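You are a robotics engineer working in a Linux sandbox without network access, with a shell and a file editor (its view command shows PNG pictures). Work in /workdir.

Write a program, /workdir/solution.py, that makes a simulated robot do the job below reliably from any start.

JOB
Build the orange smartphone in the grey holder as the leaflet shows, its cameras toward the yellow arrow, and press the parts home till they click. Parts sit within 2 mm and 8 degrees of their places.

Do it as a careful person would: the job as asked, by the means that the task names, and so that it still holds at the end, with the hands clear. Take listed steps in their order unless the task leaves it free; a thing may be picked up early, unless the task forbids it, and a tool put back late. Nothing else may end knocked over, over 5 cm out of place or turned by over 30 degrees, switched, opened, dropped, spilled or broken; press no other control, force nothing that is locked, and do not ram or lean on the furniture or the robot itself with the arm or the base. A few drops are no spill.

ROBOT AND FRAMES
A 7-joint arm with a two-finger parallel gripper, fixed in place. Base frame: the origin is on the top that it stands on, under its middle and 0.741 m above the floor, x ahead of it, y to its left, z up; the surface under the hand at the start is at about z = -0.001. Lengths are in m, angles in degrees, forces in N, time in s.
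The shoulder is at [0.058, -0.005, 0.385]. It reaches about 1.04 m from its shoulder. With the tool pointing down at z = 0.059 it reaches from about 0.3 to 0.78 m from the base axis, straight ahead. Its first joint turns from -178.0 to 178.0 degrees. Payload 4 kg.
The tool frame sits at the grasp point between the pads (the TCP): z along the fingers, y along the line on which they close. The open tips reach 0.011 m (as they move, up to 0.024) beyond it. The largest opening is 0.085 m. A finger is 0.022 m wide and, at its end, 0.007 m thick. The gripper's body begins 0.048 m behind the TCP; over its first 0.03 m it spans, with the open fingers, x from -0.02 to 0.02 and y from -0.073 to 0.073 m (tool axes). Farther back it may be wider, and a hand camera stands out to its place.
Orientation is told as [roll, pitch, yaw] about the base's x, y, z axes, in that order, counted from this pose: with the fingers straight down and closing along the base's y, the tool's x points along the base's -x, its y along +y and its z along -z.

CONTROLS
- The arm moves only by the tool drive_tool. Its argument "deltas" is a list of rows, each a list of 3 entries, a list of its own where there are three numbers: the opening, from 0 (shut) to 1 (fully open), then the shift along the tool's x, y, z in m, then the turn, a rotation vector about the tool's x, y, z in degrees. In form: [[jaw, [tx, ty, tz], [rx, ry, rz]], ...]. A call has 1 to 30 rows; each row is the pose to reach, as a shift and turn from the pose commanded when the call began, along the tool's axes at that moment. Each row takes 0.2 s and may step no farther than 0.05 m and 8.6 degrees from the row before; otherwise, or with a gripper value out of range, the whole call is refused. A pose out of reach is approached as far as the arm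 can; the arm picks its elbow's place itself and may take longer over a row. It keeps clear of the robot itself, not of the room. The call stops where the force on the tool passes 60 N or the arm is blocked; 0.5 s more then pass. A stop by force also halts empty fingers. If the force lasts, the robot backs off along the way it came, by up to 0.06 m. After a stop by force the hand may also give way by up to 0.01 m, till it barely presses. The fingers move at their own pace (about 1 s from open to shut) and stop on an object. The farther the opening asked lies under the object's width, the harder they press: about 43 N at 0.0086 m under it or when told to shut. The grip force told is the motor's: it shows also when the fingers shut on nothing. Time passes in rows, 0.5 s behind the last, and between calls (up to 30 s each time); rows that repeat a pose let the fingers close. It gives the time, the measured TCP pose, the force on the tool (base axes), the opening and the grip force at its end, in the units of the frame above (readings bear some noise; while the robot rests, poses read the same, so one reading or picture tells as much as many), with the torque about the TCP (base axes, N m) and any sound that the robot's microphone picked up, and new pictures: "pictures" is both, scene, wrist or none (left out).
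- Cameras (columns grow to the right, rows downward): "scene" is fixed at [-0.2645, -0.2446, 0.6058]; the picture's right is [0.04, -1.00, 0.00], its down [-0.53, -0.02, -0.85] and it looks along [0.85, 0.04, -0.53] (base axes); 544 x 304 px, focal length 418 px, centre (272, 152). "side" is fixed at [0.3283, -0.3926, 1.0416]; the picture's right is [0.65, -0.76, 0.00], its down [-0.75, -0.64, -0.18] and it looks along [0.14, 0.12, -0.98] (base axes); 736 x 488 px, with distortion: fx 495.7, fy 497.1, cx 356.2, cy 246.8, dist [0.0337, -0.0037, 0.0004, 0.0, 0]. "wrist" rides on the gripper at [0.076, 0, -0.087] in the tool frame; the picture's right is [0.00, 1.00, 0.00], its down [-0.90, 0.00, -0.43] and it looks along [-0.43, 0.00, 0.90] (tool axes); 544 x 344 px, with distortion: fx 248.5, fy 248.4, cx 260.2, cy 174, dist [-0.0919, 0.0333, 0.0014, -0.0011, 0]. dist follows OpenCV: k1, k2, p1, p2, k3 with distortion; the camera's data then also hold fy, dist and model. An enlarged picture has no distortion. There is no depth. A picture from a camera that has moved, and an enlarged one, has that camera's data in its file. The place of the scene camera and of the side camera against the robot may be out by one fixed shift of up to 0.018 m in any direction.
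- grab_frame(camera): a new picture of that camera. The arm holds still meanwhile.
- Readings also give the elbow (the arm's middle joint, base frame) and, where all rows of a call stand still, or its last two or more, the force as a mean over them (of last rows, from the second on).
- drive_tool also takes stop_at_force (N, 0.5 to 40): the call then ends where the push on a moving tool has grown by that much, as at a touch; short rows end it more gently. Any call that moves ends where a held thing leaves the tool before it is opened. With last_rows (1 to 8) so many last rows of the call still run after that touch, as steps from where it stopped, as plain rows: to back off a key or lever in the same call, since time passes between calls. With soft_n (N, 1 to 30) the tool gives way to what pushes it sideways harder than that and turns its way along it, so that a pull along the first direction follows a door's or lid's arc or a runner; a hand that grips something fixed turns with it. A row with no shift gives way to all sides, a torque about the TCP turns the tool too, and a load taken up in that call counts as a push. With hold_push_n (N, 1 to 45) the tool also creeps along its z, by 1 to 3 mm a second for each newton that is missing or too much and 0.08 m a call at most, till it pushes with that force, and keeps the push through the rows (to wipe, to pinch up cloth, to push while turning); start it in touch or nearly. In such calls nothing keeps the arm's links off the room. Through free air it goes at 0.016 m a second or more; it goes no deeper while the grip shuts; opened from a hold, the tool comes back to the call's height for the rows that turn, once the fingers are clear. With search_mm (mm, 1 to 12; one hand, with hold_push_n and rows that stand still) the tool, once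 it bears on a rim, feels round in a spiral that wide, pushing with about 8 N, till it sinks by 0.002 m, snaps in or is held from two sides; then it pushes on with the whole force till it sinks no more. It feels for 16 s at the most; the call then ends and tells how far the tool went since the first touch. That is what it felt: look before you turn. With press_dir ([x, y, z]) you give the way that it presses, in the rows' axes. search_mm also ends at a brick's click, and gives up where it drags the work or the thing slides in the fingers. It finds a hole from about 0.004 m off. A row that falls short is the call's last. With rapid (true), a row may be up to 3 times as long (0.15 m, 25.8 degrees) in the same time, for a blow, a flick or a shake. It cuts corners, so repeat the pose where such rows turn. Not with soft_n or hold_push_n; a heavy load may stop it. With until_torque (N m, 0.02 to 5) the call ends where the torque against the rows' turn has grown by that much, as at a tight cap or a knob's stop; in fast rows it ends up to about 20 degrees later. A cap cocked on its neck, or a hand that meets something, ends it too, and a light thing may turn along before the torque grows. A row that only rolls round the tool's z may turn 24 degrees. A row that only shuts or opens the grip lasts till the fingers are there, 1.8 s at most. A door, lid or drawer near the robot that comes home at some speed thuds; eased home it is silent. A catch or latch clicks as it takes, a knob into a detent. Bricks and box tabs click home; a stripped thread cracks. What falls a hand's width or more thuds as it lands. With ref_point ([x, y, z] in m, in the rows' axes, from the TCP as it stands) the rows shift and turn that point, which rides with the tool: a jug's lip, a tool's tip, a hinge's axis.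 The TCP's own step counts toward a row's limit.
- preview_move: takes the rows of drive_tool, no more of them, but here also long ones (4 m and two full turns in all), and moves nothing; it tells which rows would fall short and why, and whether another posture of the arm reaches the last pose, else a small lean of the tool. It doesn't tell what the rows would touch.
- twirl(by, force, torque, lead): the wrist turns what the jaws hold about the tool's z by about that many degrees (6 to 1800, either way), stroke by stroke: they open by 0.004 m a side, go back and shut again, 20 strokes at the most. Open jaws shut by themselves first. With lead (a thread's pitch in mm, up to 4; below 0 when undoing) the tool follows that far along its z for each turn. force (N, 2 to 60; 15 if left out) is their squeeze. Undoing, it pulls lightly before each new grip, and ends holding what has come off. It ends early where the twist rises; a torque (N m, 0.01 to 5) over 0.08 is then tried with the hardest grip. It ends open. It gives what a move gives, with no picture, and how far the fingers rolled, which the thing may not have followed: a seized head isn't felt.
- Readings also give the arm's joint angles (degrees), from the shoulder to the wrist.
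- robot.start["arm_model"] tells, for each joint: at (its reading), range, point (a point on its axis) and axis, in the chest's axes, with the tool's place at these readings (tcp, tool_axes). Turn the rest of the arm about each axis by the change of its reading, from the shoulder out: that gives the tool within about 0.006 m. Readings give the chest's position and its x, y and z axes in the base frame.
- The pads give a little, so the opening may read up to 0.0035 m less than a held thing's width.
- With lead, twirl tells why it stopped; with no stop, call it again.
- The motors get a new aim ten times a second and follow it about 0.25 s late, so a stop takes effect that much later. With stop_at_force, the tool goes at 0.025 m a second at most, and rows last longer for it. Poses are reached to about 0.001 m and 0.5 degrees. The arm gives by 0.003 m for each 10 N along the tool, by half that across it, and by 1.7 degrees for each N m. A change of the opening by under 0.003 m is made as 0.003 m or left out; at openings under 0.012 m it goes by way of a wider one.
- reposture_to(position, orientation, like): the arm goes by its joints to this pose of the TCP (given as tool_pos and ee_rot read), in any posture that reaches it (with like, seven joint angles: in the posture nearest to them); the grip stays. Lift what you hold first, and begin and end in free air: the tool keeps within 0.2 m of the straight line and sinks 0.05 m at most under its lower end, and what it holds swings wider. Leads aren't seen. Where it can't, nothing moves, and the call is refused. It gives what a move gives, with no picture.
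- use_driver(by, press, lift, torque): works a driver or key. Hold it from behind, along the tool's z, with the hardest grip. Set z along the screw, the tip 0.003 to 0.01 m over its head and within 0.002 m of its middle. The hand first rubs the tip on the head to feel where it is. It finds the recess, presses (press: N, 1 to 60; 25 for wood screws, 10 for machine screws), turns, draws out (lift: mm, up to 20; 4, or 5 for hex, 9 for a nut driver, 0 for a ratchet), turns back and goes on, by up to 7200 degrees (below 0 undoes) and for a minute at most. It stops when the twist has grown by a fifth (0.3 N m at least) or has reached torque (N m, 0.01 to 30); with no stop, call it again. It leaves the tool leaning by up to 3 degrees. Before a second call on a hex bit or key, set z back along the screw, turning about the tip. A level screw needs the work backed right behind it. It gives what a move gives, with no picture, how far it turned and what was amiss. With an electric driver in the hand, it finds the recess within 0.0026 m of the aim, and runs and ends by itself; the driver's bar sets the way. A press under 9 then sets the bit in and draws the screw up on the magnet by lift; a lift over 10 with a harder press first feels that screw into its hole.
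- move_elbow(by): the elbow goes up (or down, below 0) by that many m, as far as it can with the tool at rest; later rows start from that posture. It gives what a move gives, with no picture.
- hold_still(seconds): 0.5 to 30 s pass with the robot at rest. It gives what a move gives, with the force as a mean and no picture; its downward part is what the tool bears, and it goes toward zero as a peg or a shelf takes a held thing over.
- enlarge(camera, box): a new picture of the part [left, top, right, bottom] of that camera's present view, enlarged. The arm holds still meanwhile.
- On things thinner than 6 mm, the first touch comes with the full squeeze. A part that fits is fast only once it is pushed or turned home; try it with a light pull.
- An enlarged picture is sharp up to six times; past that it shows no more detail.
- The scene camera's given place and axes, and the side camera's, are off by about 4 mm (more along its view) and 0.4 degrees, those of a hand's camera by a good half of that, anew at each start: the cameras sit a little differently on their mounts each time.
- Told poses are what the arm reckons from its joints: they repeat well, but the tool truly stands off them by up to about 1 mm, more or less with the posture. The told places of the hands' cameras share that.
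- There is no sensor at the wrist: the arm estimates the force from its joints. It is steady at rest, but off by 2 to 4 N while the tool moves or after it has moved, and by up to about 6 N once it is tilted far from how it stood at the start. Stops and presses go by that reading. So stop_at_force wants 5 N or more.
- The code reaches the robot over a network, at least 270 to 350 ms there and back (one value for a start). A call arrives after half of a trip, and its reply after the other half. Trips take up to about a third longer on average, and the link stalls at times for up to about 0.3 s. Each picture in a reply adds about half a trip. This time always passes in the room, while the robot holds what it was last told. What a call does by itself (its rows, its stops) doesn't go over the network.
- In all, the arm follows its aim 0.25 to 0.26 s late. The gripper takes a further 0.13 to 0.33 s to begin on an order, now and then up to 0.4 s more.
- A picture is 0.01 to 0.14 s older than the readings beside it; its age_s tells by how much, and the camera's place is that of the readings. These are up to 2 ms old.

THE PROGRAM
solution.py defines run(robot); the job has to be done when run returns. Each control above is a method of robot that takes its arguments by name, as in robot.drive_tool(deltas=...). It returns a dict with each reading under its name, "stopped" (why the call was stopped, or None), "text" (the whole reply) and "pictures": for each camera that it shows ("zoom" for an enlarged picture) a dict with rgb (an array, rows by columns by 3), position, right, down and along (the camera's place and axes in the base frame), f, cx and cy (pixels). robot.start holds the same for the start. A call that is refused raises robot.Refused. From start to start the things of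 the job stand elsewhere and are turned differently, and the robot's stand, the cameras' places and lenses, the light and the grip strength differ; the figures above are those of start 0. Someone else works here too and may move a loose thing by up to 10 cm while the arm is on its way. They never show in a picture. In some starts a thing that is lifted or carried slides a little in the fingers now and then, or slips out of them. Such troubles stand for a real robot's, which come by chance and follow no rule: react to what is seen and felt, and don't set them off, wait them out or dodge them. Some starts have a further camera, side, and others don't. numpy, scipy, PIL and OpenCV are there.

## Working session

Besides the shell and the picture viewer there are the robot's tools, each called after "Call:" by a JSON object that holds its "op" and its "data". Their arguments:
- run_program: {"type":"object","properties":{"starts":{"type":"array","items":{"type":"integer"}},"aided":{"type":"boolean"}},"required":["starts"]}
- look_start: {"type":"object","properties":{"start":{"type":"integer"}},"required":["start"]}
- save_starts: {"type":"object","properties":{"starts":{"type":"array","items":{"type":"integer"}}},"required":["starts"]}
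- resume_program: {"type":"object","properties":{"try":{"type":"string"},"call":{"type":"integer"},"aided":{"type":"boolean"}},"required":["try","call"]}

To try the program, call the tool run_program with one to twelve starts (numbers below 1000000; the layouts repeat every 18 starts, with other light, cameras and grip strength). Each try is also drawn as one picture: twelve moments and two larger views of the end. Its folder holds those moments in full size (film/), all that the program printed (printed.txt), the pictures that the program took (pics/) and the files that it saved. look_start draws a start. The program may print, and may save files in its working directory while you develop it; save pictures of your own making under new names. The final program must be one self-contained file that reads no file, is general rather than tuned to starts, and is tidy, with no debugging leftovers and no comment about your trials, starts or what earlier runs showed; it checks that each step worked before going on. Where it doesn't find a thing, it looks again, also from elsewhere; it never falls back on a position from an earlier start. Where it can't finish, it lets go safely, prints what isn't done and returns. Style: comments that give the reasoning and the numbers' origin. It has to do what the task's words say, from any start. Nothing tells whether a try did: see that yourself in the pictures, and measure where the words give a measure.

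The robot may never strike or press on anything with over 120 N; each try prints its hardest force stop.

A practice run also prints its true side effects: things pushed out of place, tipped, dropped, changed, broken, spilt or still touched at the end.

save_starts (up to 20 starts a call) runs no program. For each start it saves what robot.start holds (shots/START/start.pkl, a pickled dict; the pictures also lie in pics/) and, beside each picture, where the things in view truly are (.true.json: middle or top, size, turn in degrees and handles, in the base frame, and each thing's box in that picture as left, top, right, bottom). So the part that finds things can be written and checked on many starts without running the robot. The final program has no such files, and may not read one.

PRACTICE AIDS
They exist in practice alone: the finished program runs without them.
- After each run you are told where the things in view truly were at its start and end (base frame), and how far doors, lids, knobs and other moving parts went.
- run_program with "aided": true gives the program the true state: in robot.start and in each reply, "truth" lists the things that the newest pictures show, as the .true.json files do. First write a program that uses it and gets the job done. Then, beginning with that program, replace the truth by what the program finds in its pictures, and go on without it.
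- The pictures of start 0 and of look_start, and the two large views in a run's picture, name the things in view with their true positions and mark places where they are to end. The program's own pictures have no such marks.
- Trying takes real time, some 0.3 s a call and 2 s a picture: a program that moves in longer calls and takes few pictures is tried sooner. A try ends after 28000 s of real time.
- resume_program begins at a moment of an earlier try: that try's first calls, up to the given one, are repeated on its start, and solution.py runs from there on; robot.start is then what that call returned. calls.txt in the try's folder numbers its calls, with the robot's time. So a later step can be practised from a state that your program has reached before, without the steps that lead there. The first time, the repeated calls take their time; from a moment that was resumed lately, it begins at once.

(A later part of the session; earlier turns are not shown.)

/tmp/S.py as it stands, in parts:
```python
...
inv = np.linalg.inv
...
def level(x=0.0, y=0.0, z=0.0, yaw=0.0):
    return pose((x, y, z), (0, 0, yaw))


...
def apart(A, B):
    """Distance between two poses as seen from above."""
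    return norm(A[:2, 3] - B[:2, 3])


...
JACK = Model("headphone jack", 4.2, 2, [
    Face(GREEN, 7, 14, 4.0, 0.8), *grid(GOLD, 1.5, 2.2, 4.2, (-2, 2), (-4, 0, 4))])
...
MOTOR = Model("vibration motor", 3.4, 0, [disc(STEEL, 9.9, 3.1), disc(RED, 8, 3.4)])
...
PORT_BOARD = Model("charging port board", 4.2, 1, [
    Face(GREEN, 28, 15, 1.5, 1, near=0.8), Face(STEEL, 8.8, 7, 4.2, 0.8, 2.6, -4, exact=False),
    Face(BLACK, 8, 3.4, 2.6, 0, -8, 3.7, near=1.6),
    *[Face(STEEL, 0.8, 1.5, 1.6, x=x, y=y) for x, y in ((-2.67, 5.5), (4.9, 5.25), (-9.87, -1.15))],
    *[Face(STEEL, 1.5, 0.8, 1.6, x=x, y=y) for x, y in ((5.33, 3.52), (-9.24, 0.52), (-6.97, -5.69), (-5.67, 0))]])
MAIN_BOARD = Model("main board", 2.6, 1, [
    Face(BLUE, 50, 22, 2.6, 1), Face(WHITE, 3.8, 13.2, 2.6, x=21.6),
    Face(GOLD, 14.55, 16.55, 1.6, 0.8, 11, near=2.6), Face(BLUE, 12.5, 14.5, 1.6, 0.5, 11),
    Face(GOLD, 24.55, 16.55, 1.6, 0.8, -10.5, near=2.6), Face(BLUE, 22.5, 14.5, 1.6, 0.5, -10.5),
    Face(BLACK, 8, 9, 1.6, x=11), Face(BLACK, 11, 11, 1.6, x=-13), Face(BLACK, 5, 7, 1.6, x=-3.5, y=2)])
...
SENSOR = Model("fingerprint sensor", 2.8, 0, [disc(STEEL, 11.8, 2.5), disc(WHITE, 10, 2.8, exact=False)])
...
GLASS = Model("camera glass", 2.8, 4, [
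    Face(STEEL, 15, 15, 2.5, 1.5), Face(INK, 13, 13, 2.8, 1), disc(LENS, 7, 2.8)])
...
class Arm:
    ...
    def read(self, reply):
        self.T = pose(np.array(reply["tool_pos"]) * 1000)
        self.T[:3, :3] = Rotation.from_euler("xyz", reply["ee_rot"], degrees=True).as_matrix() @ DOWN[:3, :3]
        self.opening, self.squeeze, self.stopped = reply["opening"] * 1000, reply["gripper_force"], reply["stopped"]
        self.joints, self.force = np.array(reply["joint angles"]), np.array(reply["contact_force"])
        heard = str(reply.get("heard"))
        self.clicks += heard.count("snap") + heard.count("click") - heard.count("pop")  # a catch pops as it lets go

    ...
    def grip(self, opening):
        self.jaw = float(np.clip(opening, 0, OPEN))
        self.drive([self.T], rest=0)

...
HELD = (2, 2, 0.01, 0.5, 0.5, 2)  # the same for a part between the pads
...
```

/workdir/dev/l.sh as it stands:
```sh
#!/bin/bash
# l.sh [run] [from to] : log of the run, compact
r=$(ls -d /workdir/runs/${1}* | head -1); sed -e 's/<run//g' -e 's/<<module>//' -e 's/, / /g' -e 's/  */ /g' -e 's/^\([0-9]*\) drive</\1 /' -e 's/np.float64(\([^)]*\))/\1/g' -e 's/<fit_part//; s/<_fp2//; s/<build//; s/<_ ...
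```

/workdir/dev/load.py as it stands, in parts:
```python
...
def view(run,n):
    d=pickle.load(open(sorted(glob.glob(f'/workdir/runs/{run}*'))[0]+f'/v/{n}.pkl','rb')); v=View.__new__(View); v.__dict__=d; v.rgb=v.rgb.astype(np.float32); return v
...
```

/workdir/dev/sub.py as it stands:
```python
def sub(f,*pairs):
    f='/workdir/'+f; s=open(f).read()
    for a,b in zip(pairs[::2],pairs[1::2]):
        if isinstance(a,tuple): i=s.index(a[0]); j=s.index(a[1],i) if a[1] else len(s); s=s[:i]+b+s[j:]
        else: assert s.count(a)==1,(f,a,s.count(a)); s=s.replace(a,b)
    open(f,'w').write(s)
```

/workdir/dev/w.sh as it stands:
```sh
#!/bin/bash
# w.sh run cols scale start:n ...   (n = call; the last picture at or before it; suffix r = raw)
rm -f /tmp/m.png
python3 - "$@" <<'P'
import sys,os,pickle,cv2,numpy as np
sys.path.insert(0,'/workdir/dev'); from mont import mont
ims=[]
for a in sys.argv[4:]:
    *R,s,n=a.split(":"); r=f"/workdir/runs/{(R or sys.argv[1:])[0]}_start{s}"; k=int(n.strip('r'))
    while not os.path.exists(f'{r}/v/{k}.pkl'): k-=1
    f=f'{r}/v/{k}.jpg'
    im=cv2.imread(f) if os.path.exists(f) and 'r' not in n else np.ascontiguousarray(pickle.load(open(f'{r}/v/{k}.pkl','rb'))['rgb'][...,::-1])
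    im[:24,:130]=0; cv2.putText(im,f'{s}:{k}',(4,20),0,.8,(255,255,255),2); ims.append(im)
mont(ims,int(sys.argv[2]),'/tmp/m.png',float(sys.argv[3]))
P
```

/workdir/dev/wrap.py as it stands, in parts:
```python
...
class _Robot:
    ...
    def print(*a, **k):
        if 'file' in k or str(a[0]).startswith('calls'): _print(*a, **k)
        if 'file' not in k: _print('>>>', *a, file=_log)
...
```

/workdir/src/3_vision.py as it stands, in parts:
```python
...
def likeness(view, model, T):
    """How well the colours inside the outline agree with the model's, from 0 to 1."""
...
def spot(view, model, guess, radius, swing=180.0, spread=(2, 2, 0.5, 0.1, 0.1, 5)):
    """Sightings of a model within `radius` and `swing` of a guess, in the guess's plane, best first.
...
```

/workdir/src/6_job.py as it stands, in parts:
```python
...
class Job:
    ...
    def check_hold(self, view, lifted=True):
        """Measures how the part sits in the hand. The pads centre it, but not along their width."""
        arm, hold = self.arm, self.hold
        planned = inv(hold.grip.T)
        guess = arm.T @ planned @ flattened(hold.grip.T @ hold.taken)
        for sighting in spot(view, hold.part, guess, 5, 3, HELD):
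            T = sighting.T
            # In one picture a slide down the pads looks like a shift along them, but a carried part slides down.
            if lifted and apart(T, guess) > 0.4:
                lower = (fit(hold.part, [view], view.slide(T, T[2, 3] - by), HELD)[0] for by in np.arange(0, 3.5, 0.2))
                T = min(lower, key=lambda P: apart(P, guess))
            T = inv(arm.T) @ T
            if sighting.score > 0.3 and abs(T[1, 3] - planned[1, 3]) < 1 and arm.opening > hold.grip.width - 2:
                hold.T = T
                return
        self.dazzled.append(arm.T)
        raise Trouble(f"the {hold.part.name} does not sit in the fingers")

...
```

```bash
cd /workdir && dev/w.sh 086 4 0.8 138:777 138:789 138:812 138:830 138:843r 133:931 133:935r 138:835; sed -n 60,294p src/3_vision.py
```

```text
        for T, low, high in self.boxes:
            eye = carry(inv(T), self.T[:3, 3])
            ray = carry(inv(T), points) - eye + 1e-9
            a, b = (low - eye) / ray, (high - eye) / ray
            enter, leave = np.minimum(a, b).max(-1), np.maximum(a, b).min(-1)
            seen &= (enter > leave) | (enter > 1) | (leave < 0)
        return seen


def edges_of(model, T, eye):
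    """The model's edge points and normals, in its own axes, as they show from `eye`."""
    e = model.edges
    toward = ((carry(inv(T), eye)[:2] - e[:, :2]) * e[:, 2:4]).sum(1) > 0
    return np.c_[e[:, :2], np.where(toward, e[:, 4], e[:, 5])], np.c_[e[:, 2:4], np.zeros(len(e))]


class Match:
    """The picture's edges within `reach` pixels of where a model at T would have them."""

    def __init__(self, view, model, T, reach):
        points, normals = edges_of(model, T, view.T[:3, 3])
        seen = view.shows(carry(T, points)) & (model.widths > 3 * view.grain(T[:3, 3]))
        self.count, self.points, self.across = seen.sum(), points[seen], np.zeros((0, 2))
        self.found = self.weight = self.skew = np.zeros(0)
        known, side = model.steps[seen].any(1), np.argmax(np.c_[normals, -normals][seen], 1)
        side[(side == 3) & (model.size[1] < 6)] = 0  # the ends of a thin thing are too short to be judged one by one
        # Many things have a like outline, so the pattern inside has to agree as well; if there is none, every side.
        self.kinds = (known, ~known) if model.steps.any() else [side == k for k in set(side)]
        if not self.count:
            return
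        normals, steps = normals[seen], model.steps[seen]
        at = view.pixels(carry(T, self.points))
        along = view.pixels(carry(T, self.points + 0.1 * np.cross(normals, (0, 0, 1)))) - at
        along /= norm(along, axis=1)[:, None]
        across = along[:, ::-1] * (1, -1)
        outward = view.pixels(carry(T, self.points + 0.1 * normals)) - at
        self.across = across * np.sign((outward * across).sum(1))[:, None]
        s = np.arange(-reach - 1.5, reach + 1.6, 0.5)
        line = at[:, None] + s[:, None] * self.across[:, None]
        left, middle, right = (view.sample(line + k * along[:, None]) for k in (-1.2, 0, 1.2))
        profile = (left + middle + right) / 3
        slope, s = profile[:, 4:] - profile[:, :-4], s[3:-3]
        power = np.where(known[:, None], (slope * steps[:, None]).sum(2), norm(slope, axis=2))
        before, here, after = power[:, :-2], power[:, 1:-1], power[:, 2:]
        peaks = np.where((here >= before) & (here >= after) & (here > 6), here, 0)  # grain stays under 6
        best = np.arange(self.count), np.argmax(np.sqrt(peaks) * np.exp(-0.5 * (s / reach) ** 2), 1)
        a, b, c = before[best], here[best], after[best]
        offset = s[best[1]] + np.clip(0.25 * (a - c) / np.minimum(a - 2 * b + c, -1e-6), -0.25, 0.25)
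        self.found = (at * self.across).sum(1) + offset
        # In a mesh or in print there is some edge everywhere, but it seldom runs the right way.
        self.skew = norm((right - left)[:, 3:-3][best], axis=1) / np.maximum(norm(slope[:, 1:-1][best], axis=1), 6)
        self.skew *= np.minimum(model.widths[seen] / view.grain(T[:3, 3]) / 10, 1)  # small shapes look rounded
        # Rims are bevelled and catch the light, so printed edges count for more.
        self.weight = (peaks[best] > 0) * np.where(known, 1.0, 0.25)

    def misses(self, view, T):
        return (view.pixels(carry(T, self.points)) * self.across).sum(1) - self.found


def reaches(views, T, off):
    """How many pixels to look for edges, round by round, if a pose is right to about `off` mm."""
    return np.geomspace(np.clip(off / min(view.grain(T[:3, 3]) for view in views), 3, 24), 2, 4)


def adjust(sights, spread, rounds):
    """Robust least squares on edges.

    sights(x) lists (view, model, pose) for the unknowns x, which lie within about `spread`
    of zero. Returns x and, for each sight, the share of its visible edges that agree.
    """
    x, stiffness = np.zeros(len(spread)), 1 / np.square(spread)
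    for reach in rounds:
        matches = [Match(*sight, reach) for sight in sights(x)]

        def misses(values):
            return np.concatenate([m.misses(view, T) for m, (view, _, T) in zip(matches, sights(values))])

        r, weight = misses(x), np.concatenate([m.weight for m in matches])
        J = np.stack([(misses(x + e) - r) * 1e3 for e in 1e-3 * np.eye(len(x))], 1)
        d = np.zeros(len(x))
        for k in range(6):
            w = weight / (1 + ((r + J @ d) / max(0.7, reach / (1 + k))) ** 2) ** 2 / 0.4 ** 2
            d = -np.linalg.solve((J.T * w) @ J + np.diag(stiffness), (J.T * w) @ r + stiffness * x)
        x += d
    shares = []
    for m, (view, _, T) in zip(matches, sights(x)):
        slack = 1 + np.where(m.weight < 1, 0.2, 0.03) / view.grain(T[:3, 3])
        agree = (m.weight > 0) & (m.skew < 0.6) & (abs(m.misses(view, T)) < slack)
        worst = sorted(agree[kind].mean() for kind in m.kinds if kind.sum() >= 4)[:2]
        shares.append(np.sqrt(worst[0] * worst[-1]) if worst else 0.0)
    return x, shares


def fit(model, views, T, spread, off=0.8):
    """Refines a pose that is right to about `off` mm; returns it and the least share of agreeing edges."""
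    def sights(x):
        moved = T @ pose(x[:3], x[3:6])
        # Each further picture's told place is good to 0.15 mm against the first one's.
        shifts = np.vstack([np.zeros(3), x[6:].reshape(-1, 3)])
        return [(view, model, pose(shift) @ moved) for view, shift in zip(views, shifts)]

    x, shares = adjust(sights, [*spread] + [0.15] * (3 * len(views) - 3), reaches(views, T, off))
    return T @ pose(x[:3], x[3:6]), min(shares)


def hue(rgb):
    """Colour without brightness, and brightness, both on a log scale."""
    logs = np.log(np.maximum(rgb, 0) + 15)
    return logs - logs.mean(-1, keepdims=True), logs.mean(-1)


def likeness(view, model, T):
    """How well the colours inside the outline agree with the model's, from 0 to 1."""
    points, index = model.patches
    points = carry(T, points)
    seen = view.shows(points)
    if seen.mean() < 0.25:
        return 0.0
    index = index[seen]
    tint, light = hue(view.sample(view.pixels(points[seen])[None])[0])
    tint0, light0 = hue(model.blurred(round(1.2 * view.grain(T[:3, 3]), 1))[seen])
    # Glare washes a strong colour out, though not to grey unless the picture is all but white there.
    palest = np.where(light > np.log(215), 0.25, 0.55)
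    tint0 *= np.minimum(np.maximum(norm(tint, axis=1), palest) / np.maximum(norm(tint0, axis=1), palest), 1)[:, None]
    weight = 1 / np.sqrt(np.bincount(index)[index])
    gain = np.clip(np.average(light - light0, weights=weight), -0.7, 0.6)  # from deep shade to glare
    uneven = (light - light0 - gain) / (0.55 if len(model.faces) > 1 else 0.3)  # unlike faces shine differently
    miss = (norm(tint - tint0, axis=1) / (0.25 + 0.3 * norm(tint0, axis=1))) ** 4 + uneven ** 4
    return np.average(1 / (1 + miss), weights=weight)


@dataclass
class Sighting:
    score: float
    T: np.ndarray
    shape: Model

    def seen_in(self, view):
        """The score, less the share of the thing that is out of sight."""
        return self.score * view.shows(carry(self.T, self.shape.patches[0])).mean()


def lattice(T, n, cell, z=0.0):
    """A square grid of points that reaches n cells from a pose's origin."""
    ticks = np.arange(-n, n + 1) * cell
    return carry(T, np.dstack([*np.meshgrid(ticks, ticks), np.full((len(ticks),) * 2, z)]))


def laid_flat(view, points, cell):
    """The picture laid onto a grid of points, on a log scale."""
    over = int(np.clip(round(cell / view.grain(points.mean((0, 1)))), 1, 3))
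    flat = view.sample(cv2.resize(view.pixels(points), None, fx=over, fy=over))
    flat = cv2.resize(flat, points.shape[1::-1], interpolation=cv2.INTER_AREA)
    return cv2.GaussianBlur(np.log(np.maximum(flat, 0) + 25), (0, 0), 0.6)


def edge_directions(view, points, cell):
    """The doubled direction of the picture's edges at a grid of points."""
    flat = laid_flat(view, points, cell)
    gx, gy = (cv2.Sobel(flat, -1, *order, scale=1 / 8) for order in ((1, 0), (0, 1)))
    xx, yy, xy = (gx * gx).sum(2), (gy * gy).sum(2), (gx * gy).sum(2)
    return (np.dstack([xx - yy, 2 * xy]) * (view.shows(points) / (xx + yy + 0.06 ** 2))[..., None]).astype(np.float32)


def spot(view, model, guess, radius, swing=180.0, spread=(2, 2, 0.5, 0.1, 0.1, 5)):
    """Sightings of a model within `radius` and `swing` of a guess, in the guess's plane, best first.

    Edge directions propose places whatever lies behind; fitted edges and colours then score them.
    A wide search is made on a coarse grid first.
    """
    eye, top, coarse = view.T[:3, 3], np.median(model.edges[:, 5]), radius > 30
    size = np.sqrt(model.size.prod())
    cell = max(size / 30 + 0.4 if coarse else size / 45, 0.25, 0.8 * view.grain(guess[:3, 3]))
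    half = int(norm(model.size) / 2 / cell) + 3
    n = int(radius / cell) + half
    ticks = np.arange(-n, n + 1) * cell
    field = edge_directions(view, lattice(guess, n, cell, top), cell)
    swing = min(swing, 180 / model.folds) if model.folds else 0
    yaws = np.linspace(-swing, swing, 2 * int(np.radians(swing) * half / 1.7 + 1) + 1) if swing > 3 else [0]
    scores = []
    for yaw in yaws:
        turn = level(yaw=yaw)
        edge, normal = (carry(turn, v[model.widths > 2 * cell]) for v in edges_of(model, guess @ turn, eye))
        ray = carry(inv(guess), eye) - edge
        edge = edge + ray * (top - edge[:, 2:]) / ray[:, 2:]
        column, row = np.clip(np.round(edge[:, :2] / cell).astype(int) + half, 0, 2 * half).T
        pattern = np.zeros((2 * half + 1, 2 * half + 1, 2), np.float32)
        np.add.at(pattern, (row, column), np.c_[normal[:, 0] ** 2 - normal[:, 1] ** 2, 2 * normal[:, 0] * normal[:, 1]])
        scores.append(cv2.matchTemplate(field, pattern / len(edge), cv2.TM_CCORR))
    scores = np.array(scores)
    best, ranked = scores.max(0), []
    peaks = np.argwhere((best > 0.15) & (best == cv2.dilate(best, np.ones((5, 5)))))
    for r, c in sorted(peaks, key=lambda peak: -best[tuple(peak)])[:25]:
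        # Edges hardly tell a thing from itself turned end for end; its colours do.
        for reverse in (0, 180) if swing == 180 else (0,):
            T = guess @ level(ticks[c + half], ticks[r + half], 0, yaws[scores[:, r, c].argmax()] + reverse)
            ranked.append(Sighting(best[r, c] * likeness(view, model, T), T, model))
    sightings = []
    for candidate in sorted(ranked, key=lambda s: -s.score)[:3]:
        if candidate.score > 0.08 and coarse:
            sightings += spot(view, model, candidate.T, min(3 * cell, 30), 8, spread)[:1]
        elif candidate.score > 0.08 and not any(s.score > 0.9 for s in sightings):
            T, share = fit(model, [view], candidate.T, spread, 2 * cell)
            sightings.append(Sighting(share * likeness(view, model, T), T, model))
    return sorted(sightings, key=lambda s: -s.score)


def blobs(view, part, middle, half):
    """Poses of patches that stand out from what is round them and could be the part, seen from any side."""
    cell = max(part.size.min() / 15, 1)
    points = lattice(middle, int(half / cell), cell)
    flat = np.clip((laid_flat(view, points, cell) - 3.1) * 100, 0, 255).astype(np.uint8)
    odd = (norm(flat - cv2.medianBlur(flat, 45).astype(float), axis=2) > 45) & view.shows(points)
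    odd = cv2.morphologyEx(odd.astype(np.uint8), cv2.MORPH_OPEN, np.ones((3, 3)))  # drops thin shadows
    _, _, sizes, centres = cv2.connectedComponentsWithStats(odd)
    return [pose(points[round(row), round(column)] - middle[:3, 3]) @ middle
            for (column, row), area in zip(centres[1:], sizes[1:, cv2.CC_STAT_AREA] * cell ** 2)
            if 0.7 * part.size.min() * part.height < area < 3 * part.size.prod()]


def shows_face(view, part, T):
    """The cover and the sensor look alike from both sides, but for a hole and a fine ring."""
    if part is COVER:
        hole = T @ level(*POCKETS[REAR_CAMERA])
        return view.shows(carry(hole, COVER_PATCH.corners())).all() and likeness(view, COVER_PATCH, hole) < 0.5
    return part is not SENSOR or fit(SENSOR_FACE, [view], T, (1, 1, 2, 0.1, 0.1, 0.1))[1] > 0.4


def on_side(view, part, shape, T):
    """The pose of a part that stands on a side: it faces the camera if its pattern shows, and else away."""
    if carry(inv(T), view.T[:3, 3])[1] < 0:
        T = T @ level(yaw=180)
    upright = pose((0, -part.height / 2, shape.height / 2), (-90, 0, 0)) @ level(yaw=90 * (shape.height != part.size[1]))
    facing = any(s.score > 0.4 for half in (0, 180) for s in spot(view, part, T @ upright @ level(yaw=half), 3, 0))
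    return T @ level(yaw=180 * (not facing)) @ upright
```

View /tmp/m.png

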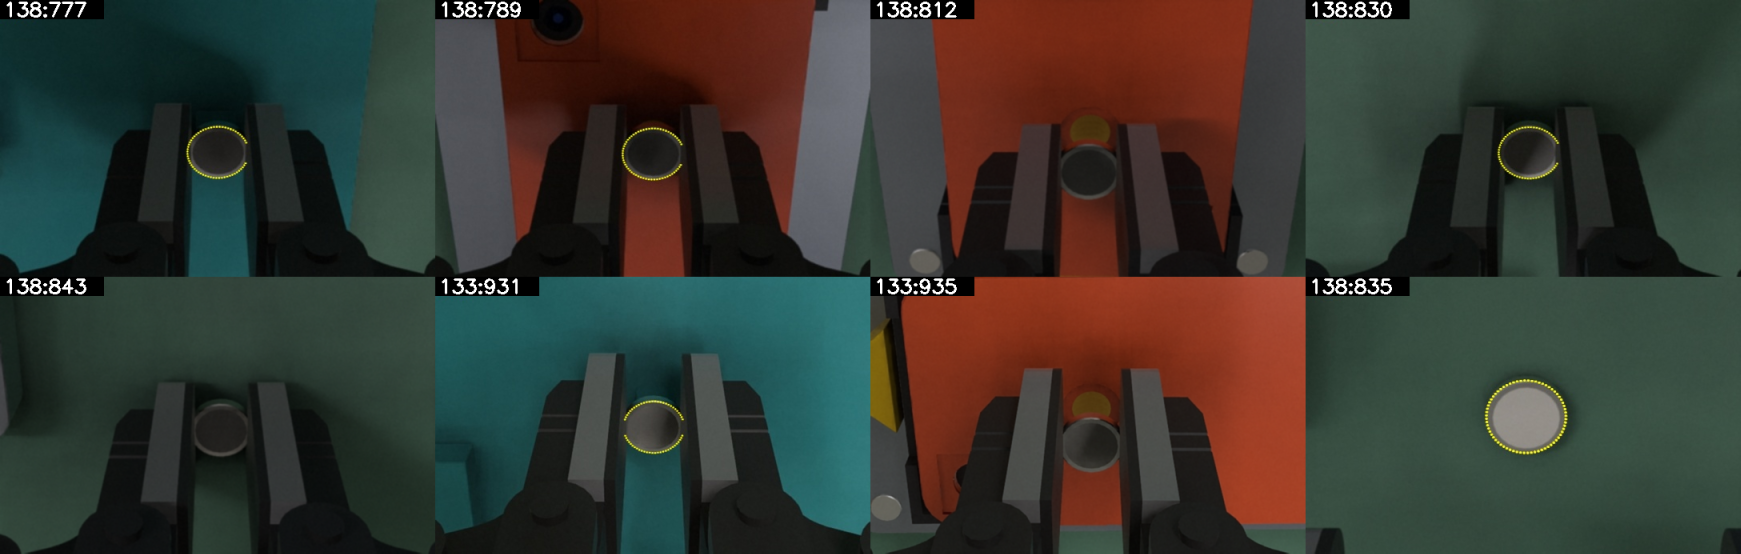

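```bash
cd /workdir && sed -n 1,59p src/3_vision.py; python3 - <<'E'
import glob,re,collections,numpy as np
S=collections.defaultdict(list)
for f in sorted(glob.glob('runs/08[46]*/log.txt')):
    L=open(f).read().split('\n'); best={}
    for i,l in enumerate(L):
        if re.match(r'\d+ look<(pick|place)<',l) and '# spot' in L[i+1]:
            m=re.match(r' *# spot (.*) (\d+) \[\(([\d.]+),',L[i+1])
            k=m[1]; v=(float(m[3]),f[5:8]+':'+f.split('start')[1][:3]+':'+m[2])
            best[k]=min(best.get(k,(9,)),v)
    for k,v in best.items(): S[k].append(v)
for k,v in S.items():
    v.sort(); print(k.ljust(20),'med',v[len(v)//2][0],v[:4])
E
```

```text
# -------------------------------------------------------------------- vision


def told_pose(picture):
    T = pose(np.array(picture["position"]) * 1000)
    T[:3, :3] = Rotation.from_matrix(np.transpose([picture[k] for k in ("right", "down", "along")])).as_matrix()
    return T


def white_balance(rgb):
    """Gains for red, green and blue that give the table, which is most of what is green, its own colour."""
    tint = hue(cv2.blur(rgb.astype(np.float32), (5, 5)))[0]
    green = (tint[..., 1] > tint[..., 0] + 0.08) & (tint[..., 1] > tint[..., 2] + 0.05)
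    gains = TABLE / np.median(np.vstack([rgb[green], TABLE]), axis=0)
    return gains / gains.mean()


class View:
    """An undistorted picture, its camera's pose, and boxes (pose, low, high) that hide things in it."""

    def __init__(self, picture, T=None, boxes=(), gains=1.0):
        rgb, self.f = np.ascontiguousarray(picture["rgb"]), picture["f"]
        self.centre = np.array([picture["cx"], picture["cy"]]) - 0.5
        if picture.get("dist") is not None:
            K = np.array([[self.f, 0, self.centre[0]], [0, self.f, self.centre[1]], [0, 0, 1]])
            lens = K.copy()
            lens[1, 1] = picture.get("fy", self.f)
            rgb = cv2.undistort(rgb, lens, np.array(picture["dist"], float), None, K)
        self.rgb = cv2.GaussianBlur((rgb * gains).astype(np.float32), (0, 0), 0.7)
        self.shape = np.array(rgb.shape[1::-1])
        self.T = told_pose(picture) if T is None else T
        self.boxes = list(boxes)

    def behind(self, boxes):
        """The same view with more things in the way."""
        view = copy.copy(self)
        view.boxes = self.boxes + boxes
        return view

    def pixels(self, points):
        q = (points - self.T[:3, 3]) @ self.T[:3, :3]
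        return self.centre + self.f * q[..., :2] / np.maximum(q[..., 2:], 1)

    def sample(self, pixels):
        return cv2.remap(self.rgb, np.clip(pixels, -9, 9999).astype(np.float32), None, cv2.INTER_CUBIC,
                         borderMode=cv2.BORDER_REPLICATE)

    def slide(self, T, z):
        """Moves a pose along the line of sight to the height z."""
        ray = T[:3, 3] - self.T[:3, 3]
        return pose(ray * (z - T[2, 3]) / ray[2]) @ T

    def grain(self, point):
        """The size of a pixel at a point."""
        return max((point - self.T[:3, 3]) @ self.T[:3, 2], 1) / self.f

    def shows(self, points):
        pixels = self.pixels(points)
        seen = ((pixels > 3) & (pixels < self.shape - 4)).all(-1)
```

```bash
cd /workdir && cat > dev/held.py <<'E'
# held.py RUNGLOB : lowest in-hand scores per part
import glob,re,collections,sys
S=collections.defaultdict(list)
for f in sorted(glob.glob(f'/workdir/runs/{sys.argv[1]}*/log.txt')):
    L=open(f).read().split('\n'); best={}
    for i,l in enumerate(L):
        if re.match(r'\d+ _look2<(pick|place)<|\d+ look<(_look2<)?(pick|place)<',l) and '# spot' in L[i+1]:
            m=re.match(r' *# spot (.*) (\d+) \[\(([\d.]+),',L[i+1])
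            k=m[1]; v=(float(m[3]),f.split('/')[3].replace('_start',':')+':'+m[2])
            best[k]=min(best.get(k,(9,)),v)
    for k,v in best.items(): S[k].append(v)
for k,v in S.items():
    v.sort(); print(k.ljust(20),'med',v[len(v)//2][0],*['%.2f@%s'%x for x in v[:4]])
E
python3 dev/held.py '08[46]'
```

```text
frame                med 0.8 0.62@084:123:176 0.67@086:145:125 0.71@084:124:139 0.71@086:146:135
headphone jack       med 0.71 0.47@086:138:203 0.64@084:123:210 0.64@086:133:142 0.66@086:141:151
earpiece             med 0.95 0.81@084:121:175 0.82@086:139:185 0.85@086:145:201 0.86@084:116:173
front camera         med 0.8 0.64@084:116:200 0.65@086:138:264 0.69@086:141:239 0.71@086:143:225
rear camera          med 0.8 0.59@086:138:296 0.72@086:146:289 0.74@084:120:331 0.75@084:116:246
vibration motor      med 0.73 0.32@086:138:324 0.56@084:116:279 0.59@084:119:274 0.62@084:120:369
memory card reader   med 0.75 0.53@086:138:360 0.65@086:133:305 0.66@084:113:295 0.67@084:123:379
sim reader           med 0.9 0.69@086:138:389 0.78@084:124:365 0.80@084:113:327 0.80@084:114:391
charging port board  med 0.53 0.49@086:140:550 0.49@086:141:409 0.50@084:123:437 0.50@086:135:362
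loudspeaker          med 0.79 0.55@084:122:476 0.60@084:115:415 0.60@086:138:453 0.60@086:146:456
main board           med 0.63 0.41@084:121:433 0.45@084:113:408 0.47@084:117:400 0.47@086:137:500
large shield         med 0.85 0.65@086:145:544 0.72@084:125:519 0.76@084:117:460 0.76@086:146:568
small shield         med 0.84 0.67@086:138:521 0.72@086:146:530 0.74@084:120:630 0.75@084:125:551
battery              med 0.84 0.75@086:135:546 0.79@084:117:533 0.79@084:122:603 0.79@086:137:607
wide bracket         med 0.74 0.67@084:116:630 0.67@084:121:576 0.69@084:123:711 0.69@086:134:576
narrow bracket       med 0.86 0.71@084:113:626 0.72@084:125:653 0.72@086:146:727 0.76@084:123:755
orange cover         med 0.74 0.45@084:114:803 0.51@086:146:834 0.63@086:145:863 0.64@086:140:952
fingerprint sensor   med 0.45 0.27@086:138:789 0.33@084:123:869 0.33@086:134:759 0.35@084:114:832
camera glass         med 0.57 0.47@084:125:851 0.48@084:115:833 0.49@086:137:882 0.50@084:117:775
```

```bash
cd /workdir && python3 - <<'E'
exec(open('dev/sub.py').read())
sub('src/3_vision.py',"""        self.boxes = list(boxes)
""","""        self.boxes = list(boxes)
        self.shade = 0.7  # how much darker than its model a thing may look, on a log scale
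""","weights=weight), -0.7, 0.6)  # from deep shade to glare","weights=weight), -view.shade, 0.6)  # from shade to glare")
sub('src/6_job.py',"""        planned = inv(hold.grip.T)
""","""        planned, view.shade = inv(hold.grip.T), 1.4  # little light gets between the fingers
""")
E
cat dev/load.py | head -30; cd dev; cat > t.py <<'E'
from b import *
for run,n,part in (('086_start138',789,SENSOR),('086_start138',830,SENSOR),('086_start138',843,SENSOR),('086_start134',759,SENSOR),('086_start133',935,SENSOR),('086_start138',324,MOTOR),('086_start138',203,JACK),('086_start137',500,MAIN_BOARD),('086_start140',550,PORT_BOARD),('086_start137',882,GLASS)):
    v=view(run,n)
    l=[l for l in open(f'../runs/{run}/log.txt') if f'# spot {part.name} {n} ' in l][0]
    x=[float(a) for a in re.findall(r'-?[\d.]+',l.split('[(')[1])][1:5]
    out=[]
    for v.shade in (.7,1.4):
        s=spot(v,part,level(*x),5,3,HELD); out.append('%.2f like %.2f second %.2f'%(s[0].score,likeness(v,part,s[0].T),max([t.score for t in s if apart(t.T,s[0].T)>.5],default=0)))
    print(run,n,part.name,out)
E
python3 t.py
```

```text
import glob,sys,types,pickle,json,time
sys.path.insert(0,'/workdir/dev')
from mont import mont
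open('/tmp/S.py','w').write(''.join(open(f).read() for f in sorted(glob.glob('/workdir/src/*.py'))))
sys.path.insert(0,'/tmp')
from S import *
np.set_printoptions(precision=2,suppress=True,linewidth=200)
def show(T): return np.r_[T[:3,3],yaw_of(T),tilt_of(T)].round(1)
def truth(i):
    T={}
    for f in glob.glob(f'/workdir/shots/{i}/pics/*.true.json'):
        for t in json.load(open(f))['things']: T[t['name']]=t
    return T
def view(run,n):
    d=pickle.load(open(sorted(glob.glob(f'/workdir/runs/{run}*'))[0]+f'/v/{n}.pkl','rb')); v=View.__new__(View); v.__dict__=d; v.rgb=v.rgb.astype(np.float32); return v
def overlay(v,items,scale=2):
    im=cv2.resize(np.ascontiguousarray(v.rgb[...,::-1].astype(np.uint8)),None,fx=scale,fy=scale,interpolation=cv2.INTER_CUBIC)
    for model,T in items:
        P=carry(T,edges_of(model,T,v.T[:3,3])[0])
        for p in v.pixels(P)[v.shows(P)]: cv2.circle(im,tuple(int(round(((x+.5)*scale-.5)*16)) for x in p),14,(0,255,255),-1,cv2.LINE_AA,4)
    return im
086_start138 789 fingerprint sensor ['0.27 like 0.32 second 0.11', '0.77 like 0.90 second 0.42']
086_start138 830 fingerprint sensor ['0.29 like 0.53 second 0.16', '0.43 like 0.80 second 0.33']
086_start138 843 fingerprint sensor ['0.28 like 0.35 second 0.14', '0.75 like 0.94 second 0.50']
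086_start134 759 fingerprint sensor ['0.36 like 0.67 second 0.00', '0.50 like 0.93 second 0.00']
086_start133 935 fingerprint sensor ['0.42 like 0.58 second 0.00', '0.67 like 0.92 second 0.00']
086_start138 324 vibration motor ['0.33 like 0.39 second 0.00', '0.81 like 0.98 second 0.10']
086_start138 203 headphone jack ['0.47 like 0.64 second 0.36', '0.57 like 0.77 second 0.42']
086_start137 500 main board ['0.46 like 0.85 second 0.00', '0.46 like 0.85 second 0.00']
086_start140 550 charging port board ['0.50 like 0.71 second 0.08', '0.50 like 0.71 second 0.08']
086_start137 882 camera glass ['0.50 like 0.57 second 0.07', '0.50 like 0.57 second 0.07']
```

```bash
cd /workdir && python3 - <<'E'
exec(open('dev/sub.py').read())
sub('src/3_vision.py',"""        self.shade = 0.7  # how much darker than its model a thing may look, on a log scale
""","",'''that hide things in it."""
''','''that hide things in it."""
    shade = 0.7  # how much darker than its model a thing may look, on a log scale
''')
E
dev/l.sh 086_start144 578 640 | grep "RES\|readings\|>>>" | cut -c1-170 | head -40; dev/w.sh 086 4 0.8 144:580 144:584 144:586 144:604 144:608 144:621 144:624 144:632
```

```text
 # RES ====== wide bracket call 578 real 1031
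 # RES plan wide bracket 0 [624.06 -424.29 -0.94 -16.51 0.0] (w 53.2 yaw -90 shift 0.0 lean 0 foot 0 turn 0 doubts 0)
 # readings 580 [(0.89 0 [624.39 -423.44 -4.05 -16.77 4.57]) (0.89 0 [624.39 -423.44 -4.05 -16.77 4.57])]
 # RES examine 580 0 [624.39 -423.44 -4.05 -16.77 4.57]
 # RES plan wide bracket 0 [624.39 -423.44 -4.05 -16.77 4.57] (w 21 yaw 180 shift 7.8 lean 0 foot 0 turn tip5 doubts 0)
 # readings 584 [(0.99 0 [624.99 -423.66 -3.76 -16.87 4.13]) (0.99 0 [624.99 -423.66 -3.76 -16.87 4.13])]
 # RES examine 584 0 [624.99 -423.66 -3.76 -16.87 4.13]
 # RES plan wide bracket 0 [624.99 -423.66 -3.76 -16.87 4.13] (w 53.2 yaw -90 shift 0.0 lean -4 foot 0 turn tip-5 doubts 0)
 # readings 586 [(0.89 0 [624.44 -423.16 -3.9 -16.79 4.57]) (0.89 0 [624.44 -423.16 -3.91 -16.78 4.57])]
 # RES examine 586 0 [624.44 -423.16 -3.9 -16.79 4.57]
>>> the arm stopped in row 5: the held thing left the tool; the commanded pose is now the measured one
 # RES ====== wide bracket call 597 real 1061
 # readings 602 [(0.95 0 [592.68 -415.8 -3.1 142.14 4.62]) (0.94 0 [592.69 -415.72 -2.85 142.09 4.76])]
 # RES search 602 [592.68 -415.78 -3.04 -37.86 0.0] cpu 95
 # RES plan wide bracket 0 [592.68 -415.78 -3.04 -37.86 0.0] (w 53.2 yaw -90 shift 0.0 lean 0 foot 0 turn 0 doubts 0)
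 # readings 604 [(0.97 0 [593.67 -415.93 -3.97 -37.91 4.64]) (0.97 0 [593.67 -415.93 -3.96 -37.92 4.65])]
 # RES examine 604 0 [593.67 -415.93 -3.97 -37.91 4.64]
 # RES plan wide bracket 0 [593.67 -415.93 -3.97 -37.91 4.64] (w 53.2 yaw -90 shift 0.0 lean 0 foot 0 turn tip0 doubts 0)
 # readings 608 [(0.97 0 [593.75 -416.01 -3.81 -37.91 4.64]) (0.97 0 [593.75 -416.01 -3.81 -37.9 4.61])]
 # RES examine 608 0 [593.75 -416.01 -3.81 -37.91 4.64]
 # RES plan wide bracket 0 [593.75 -416.01 -3.81 -37.91 4.64] (w 53.2 yaw -90 shift 0.0 lean 0 foot 0 turn tip0 doubts 0)
>>> the fingers missed the wide bracket
 # RES ====== wide bracket call 619 real 1094
 # RES plan wide bracket 0 [593.75 -416.01 -3.81 -37.91 4.64] (w 53.2 yaw -90 shift 0.0 lean 0 foot 0 turn tip0 doubts 0)
>>> the wide bracket is not where it was
 # RES ====== wide bracket call 625 real 1113
 # readings 630 [(0.99 0 [576.54 -482.88 -5.21 -68.42 0.59]) (0.99 0 [576.47 -483.03 -5.64 -68.37 0.73])]
 # RES search 630 [576.28 -483.47 -7.04 -68.42 0.0] cpu 111
 # RES plan wide bracket 0 [576.28 -483.47 -7.04 -68.42 0.0] (w 21 yaw 0 shift -7.8 lean 0 foot 0 turn 0 doubts 2)
 # readings 632 [(0.92 0 [576.85 -483.14 -5.31 -68.39 0.58]) (0.89 0 [576.62 -482.53 -5.09 -68.42 2.98])]
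 # RES examine 632 0 [576.95 -483.28 -5.6 -68.38 0.0]
 # RES plan wide bracket 0 [576.95 -483.28 -5.6 -68.38 0.0] (w 21 yaw 0 shift -7.8 lean 0 foot 0 turn 0 doubts 2)
```

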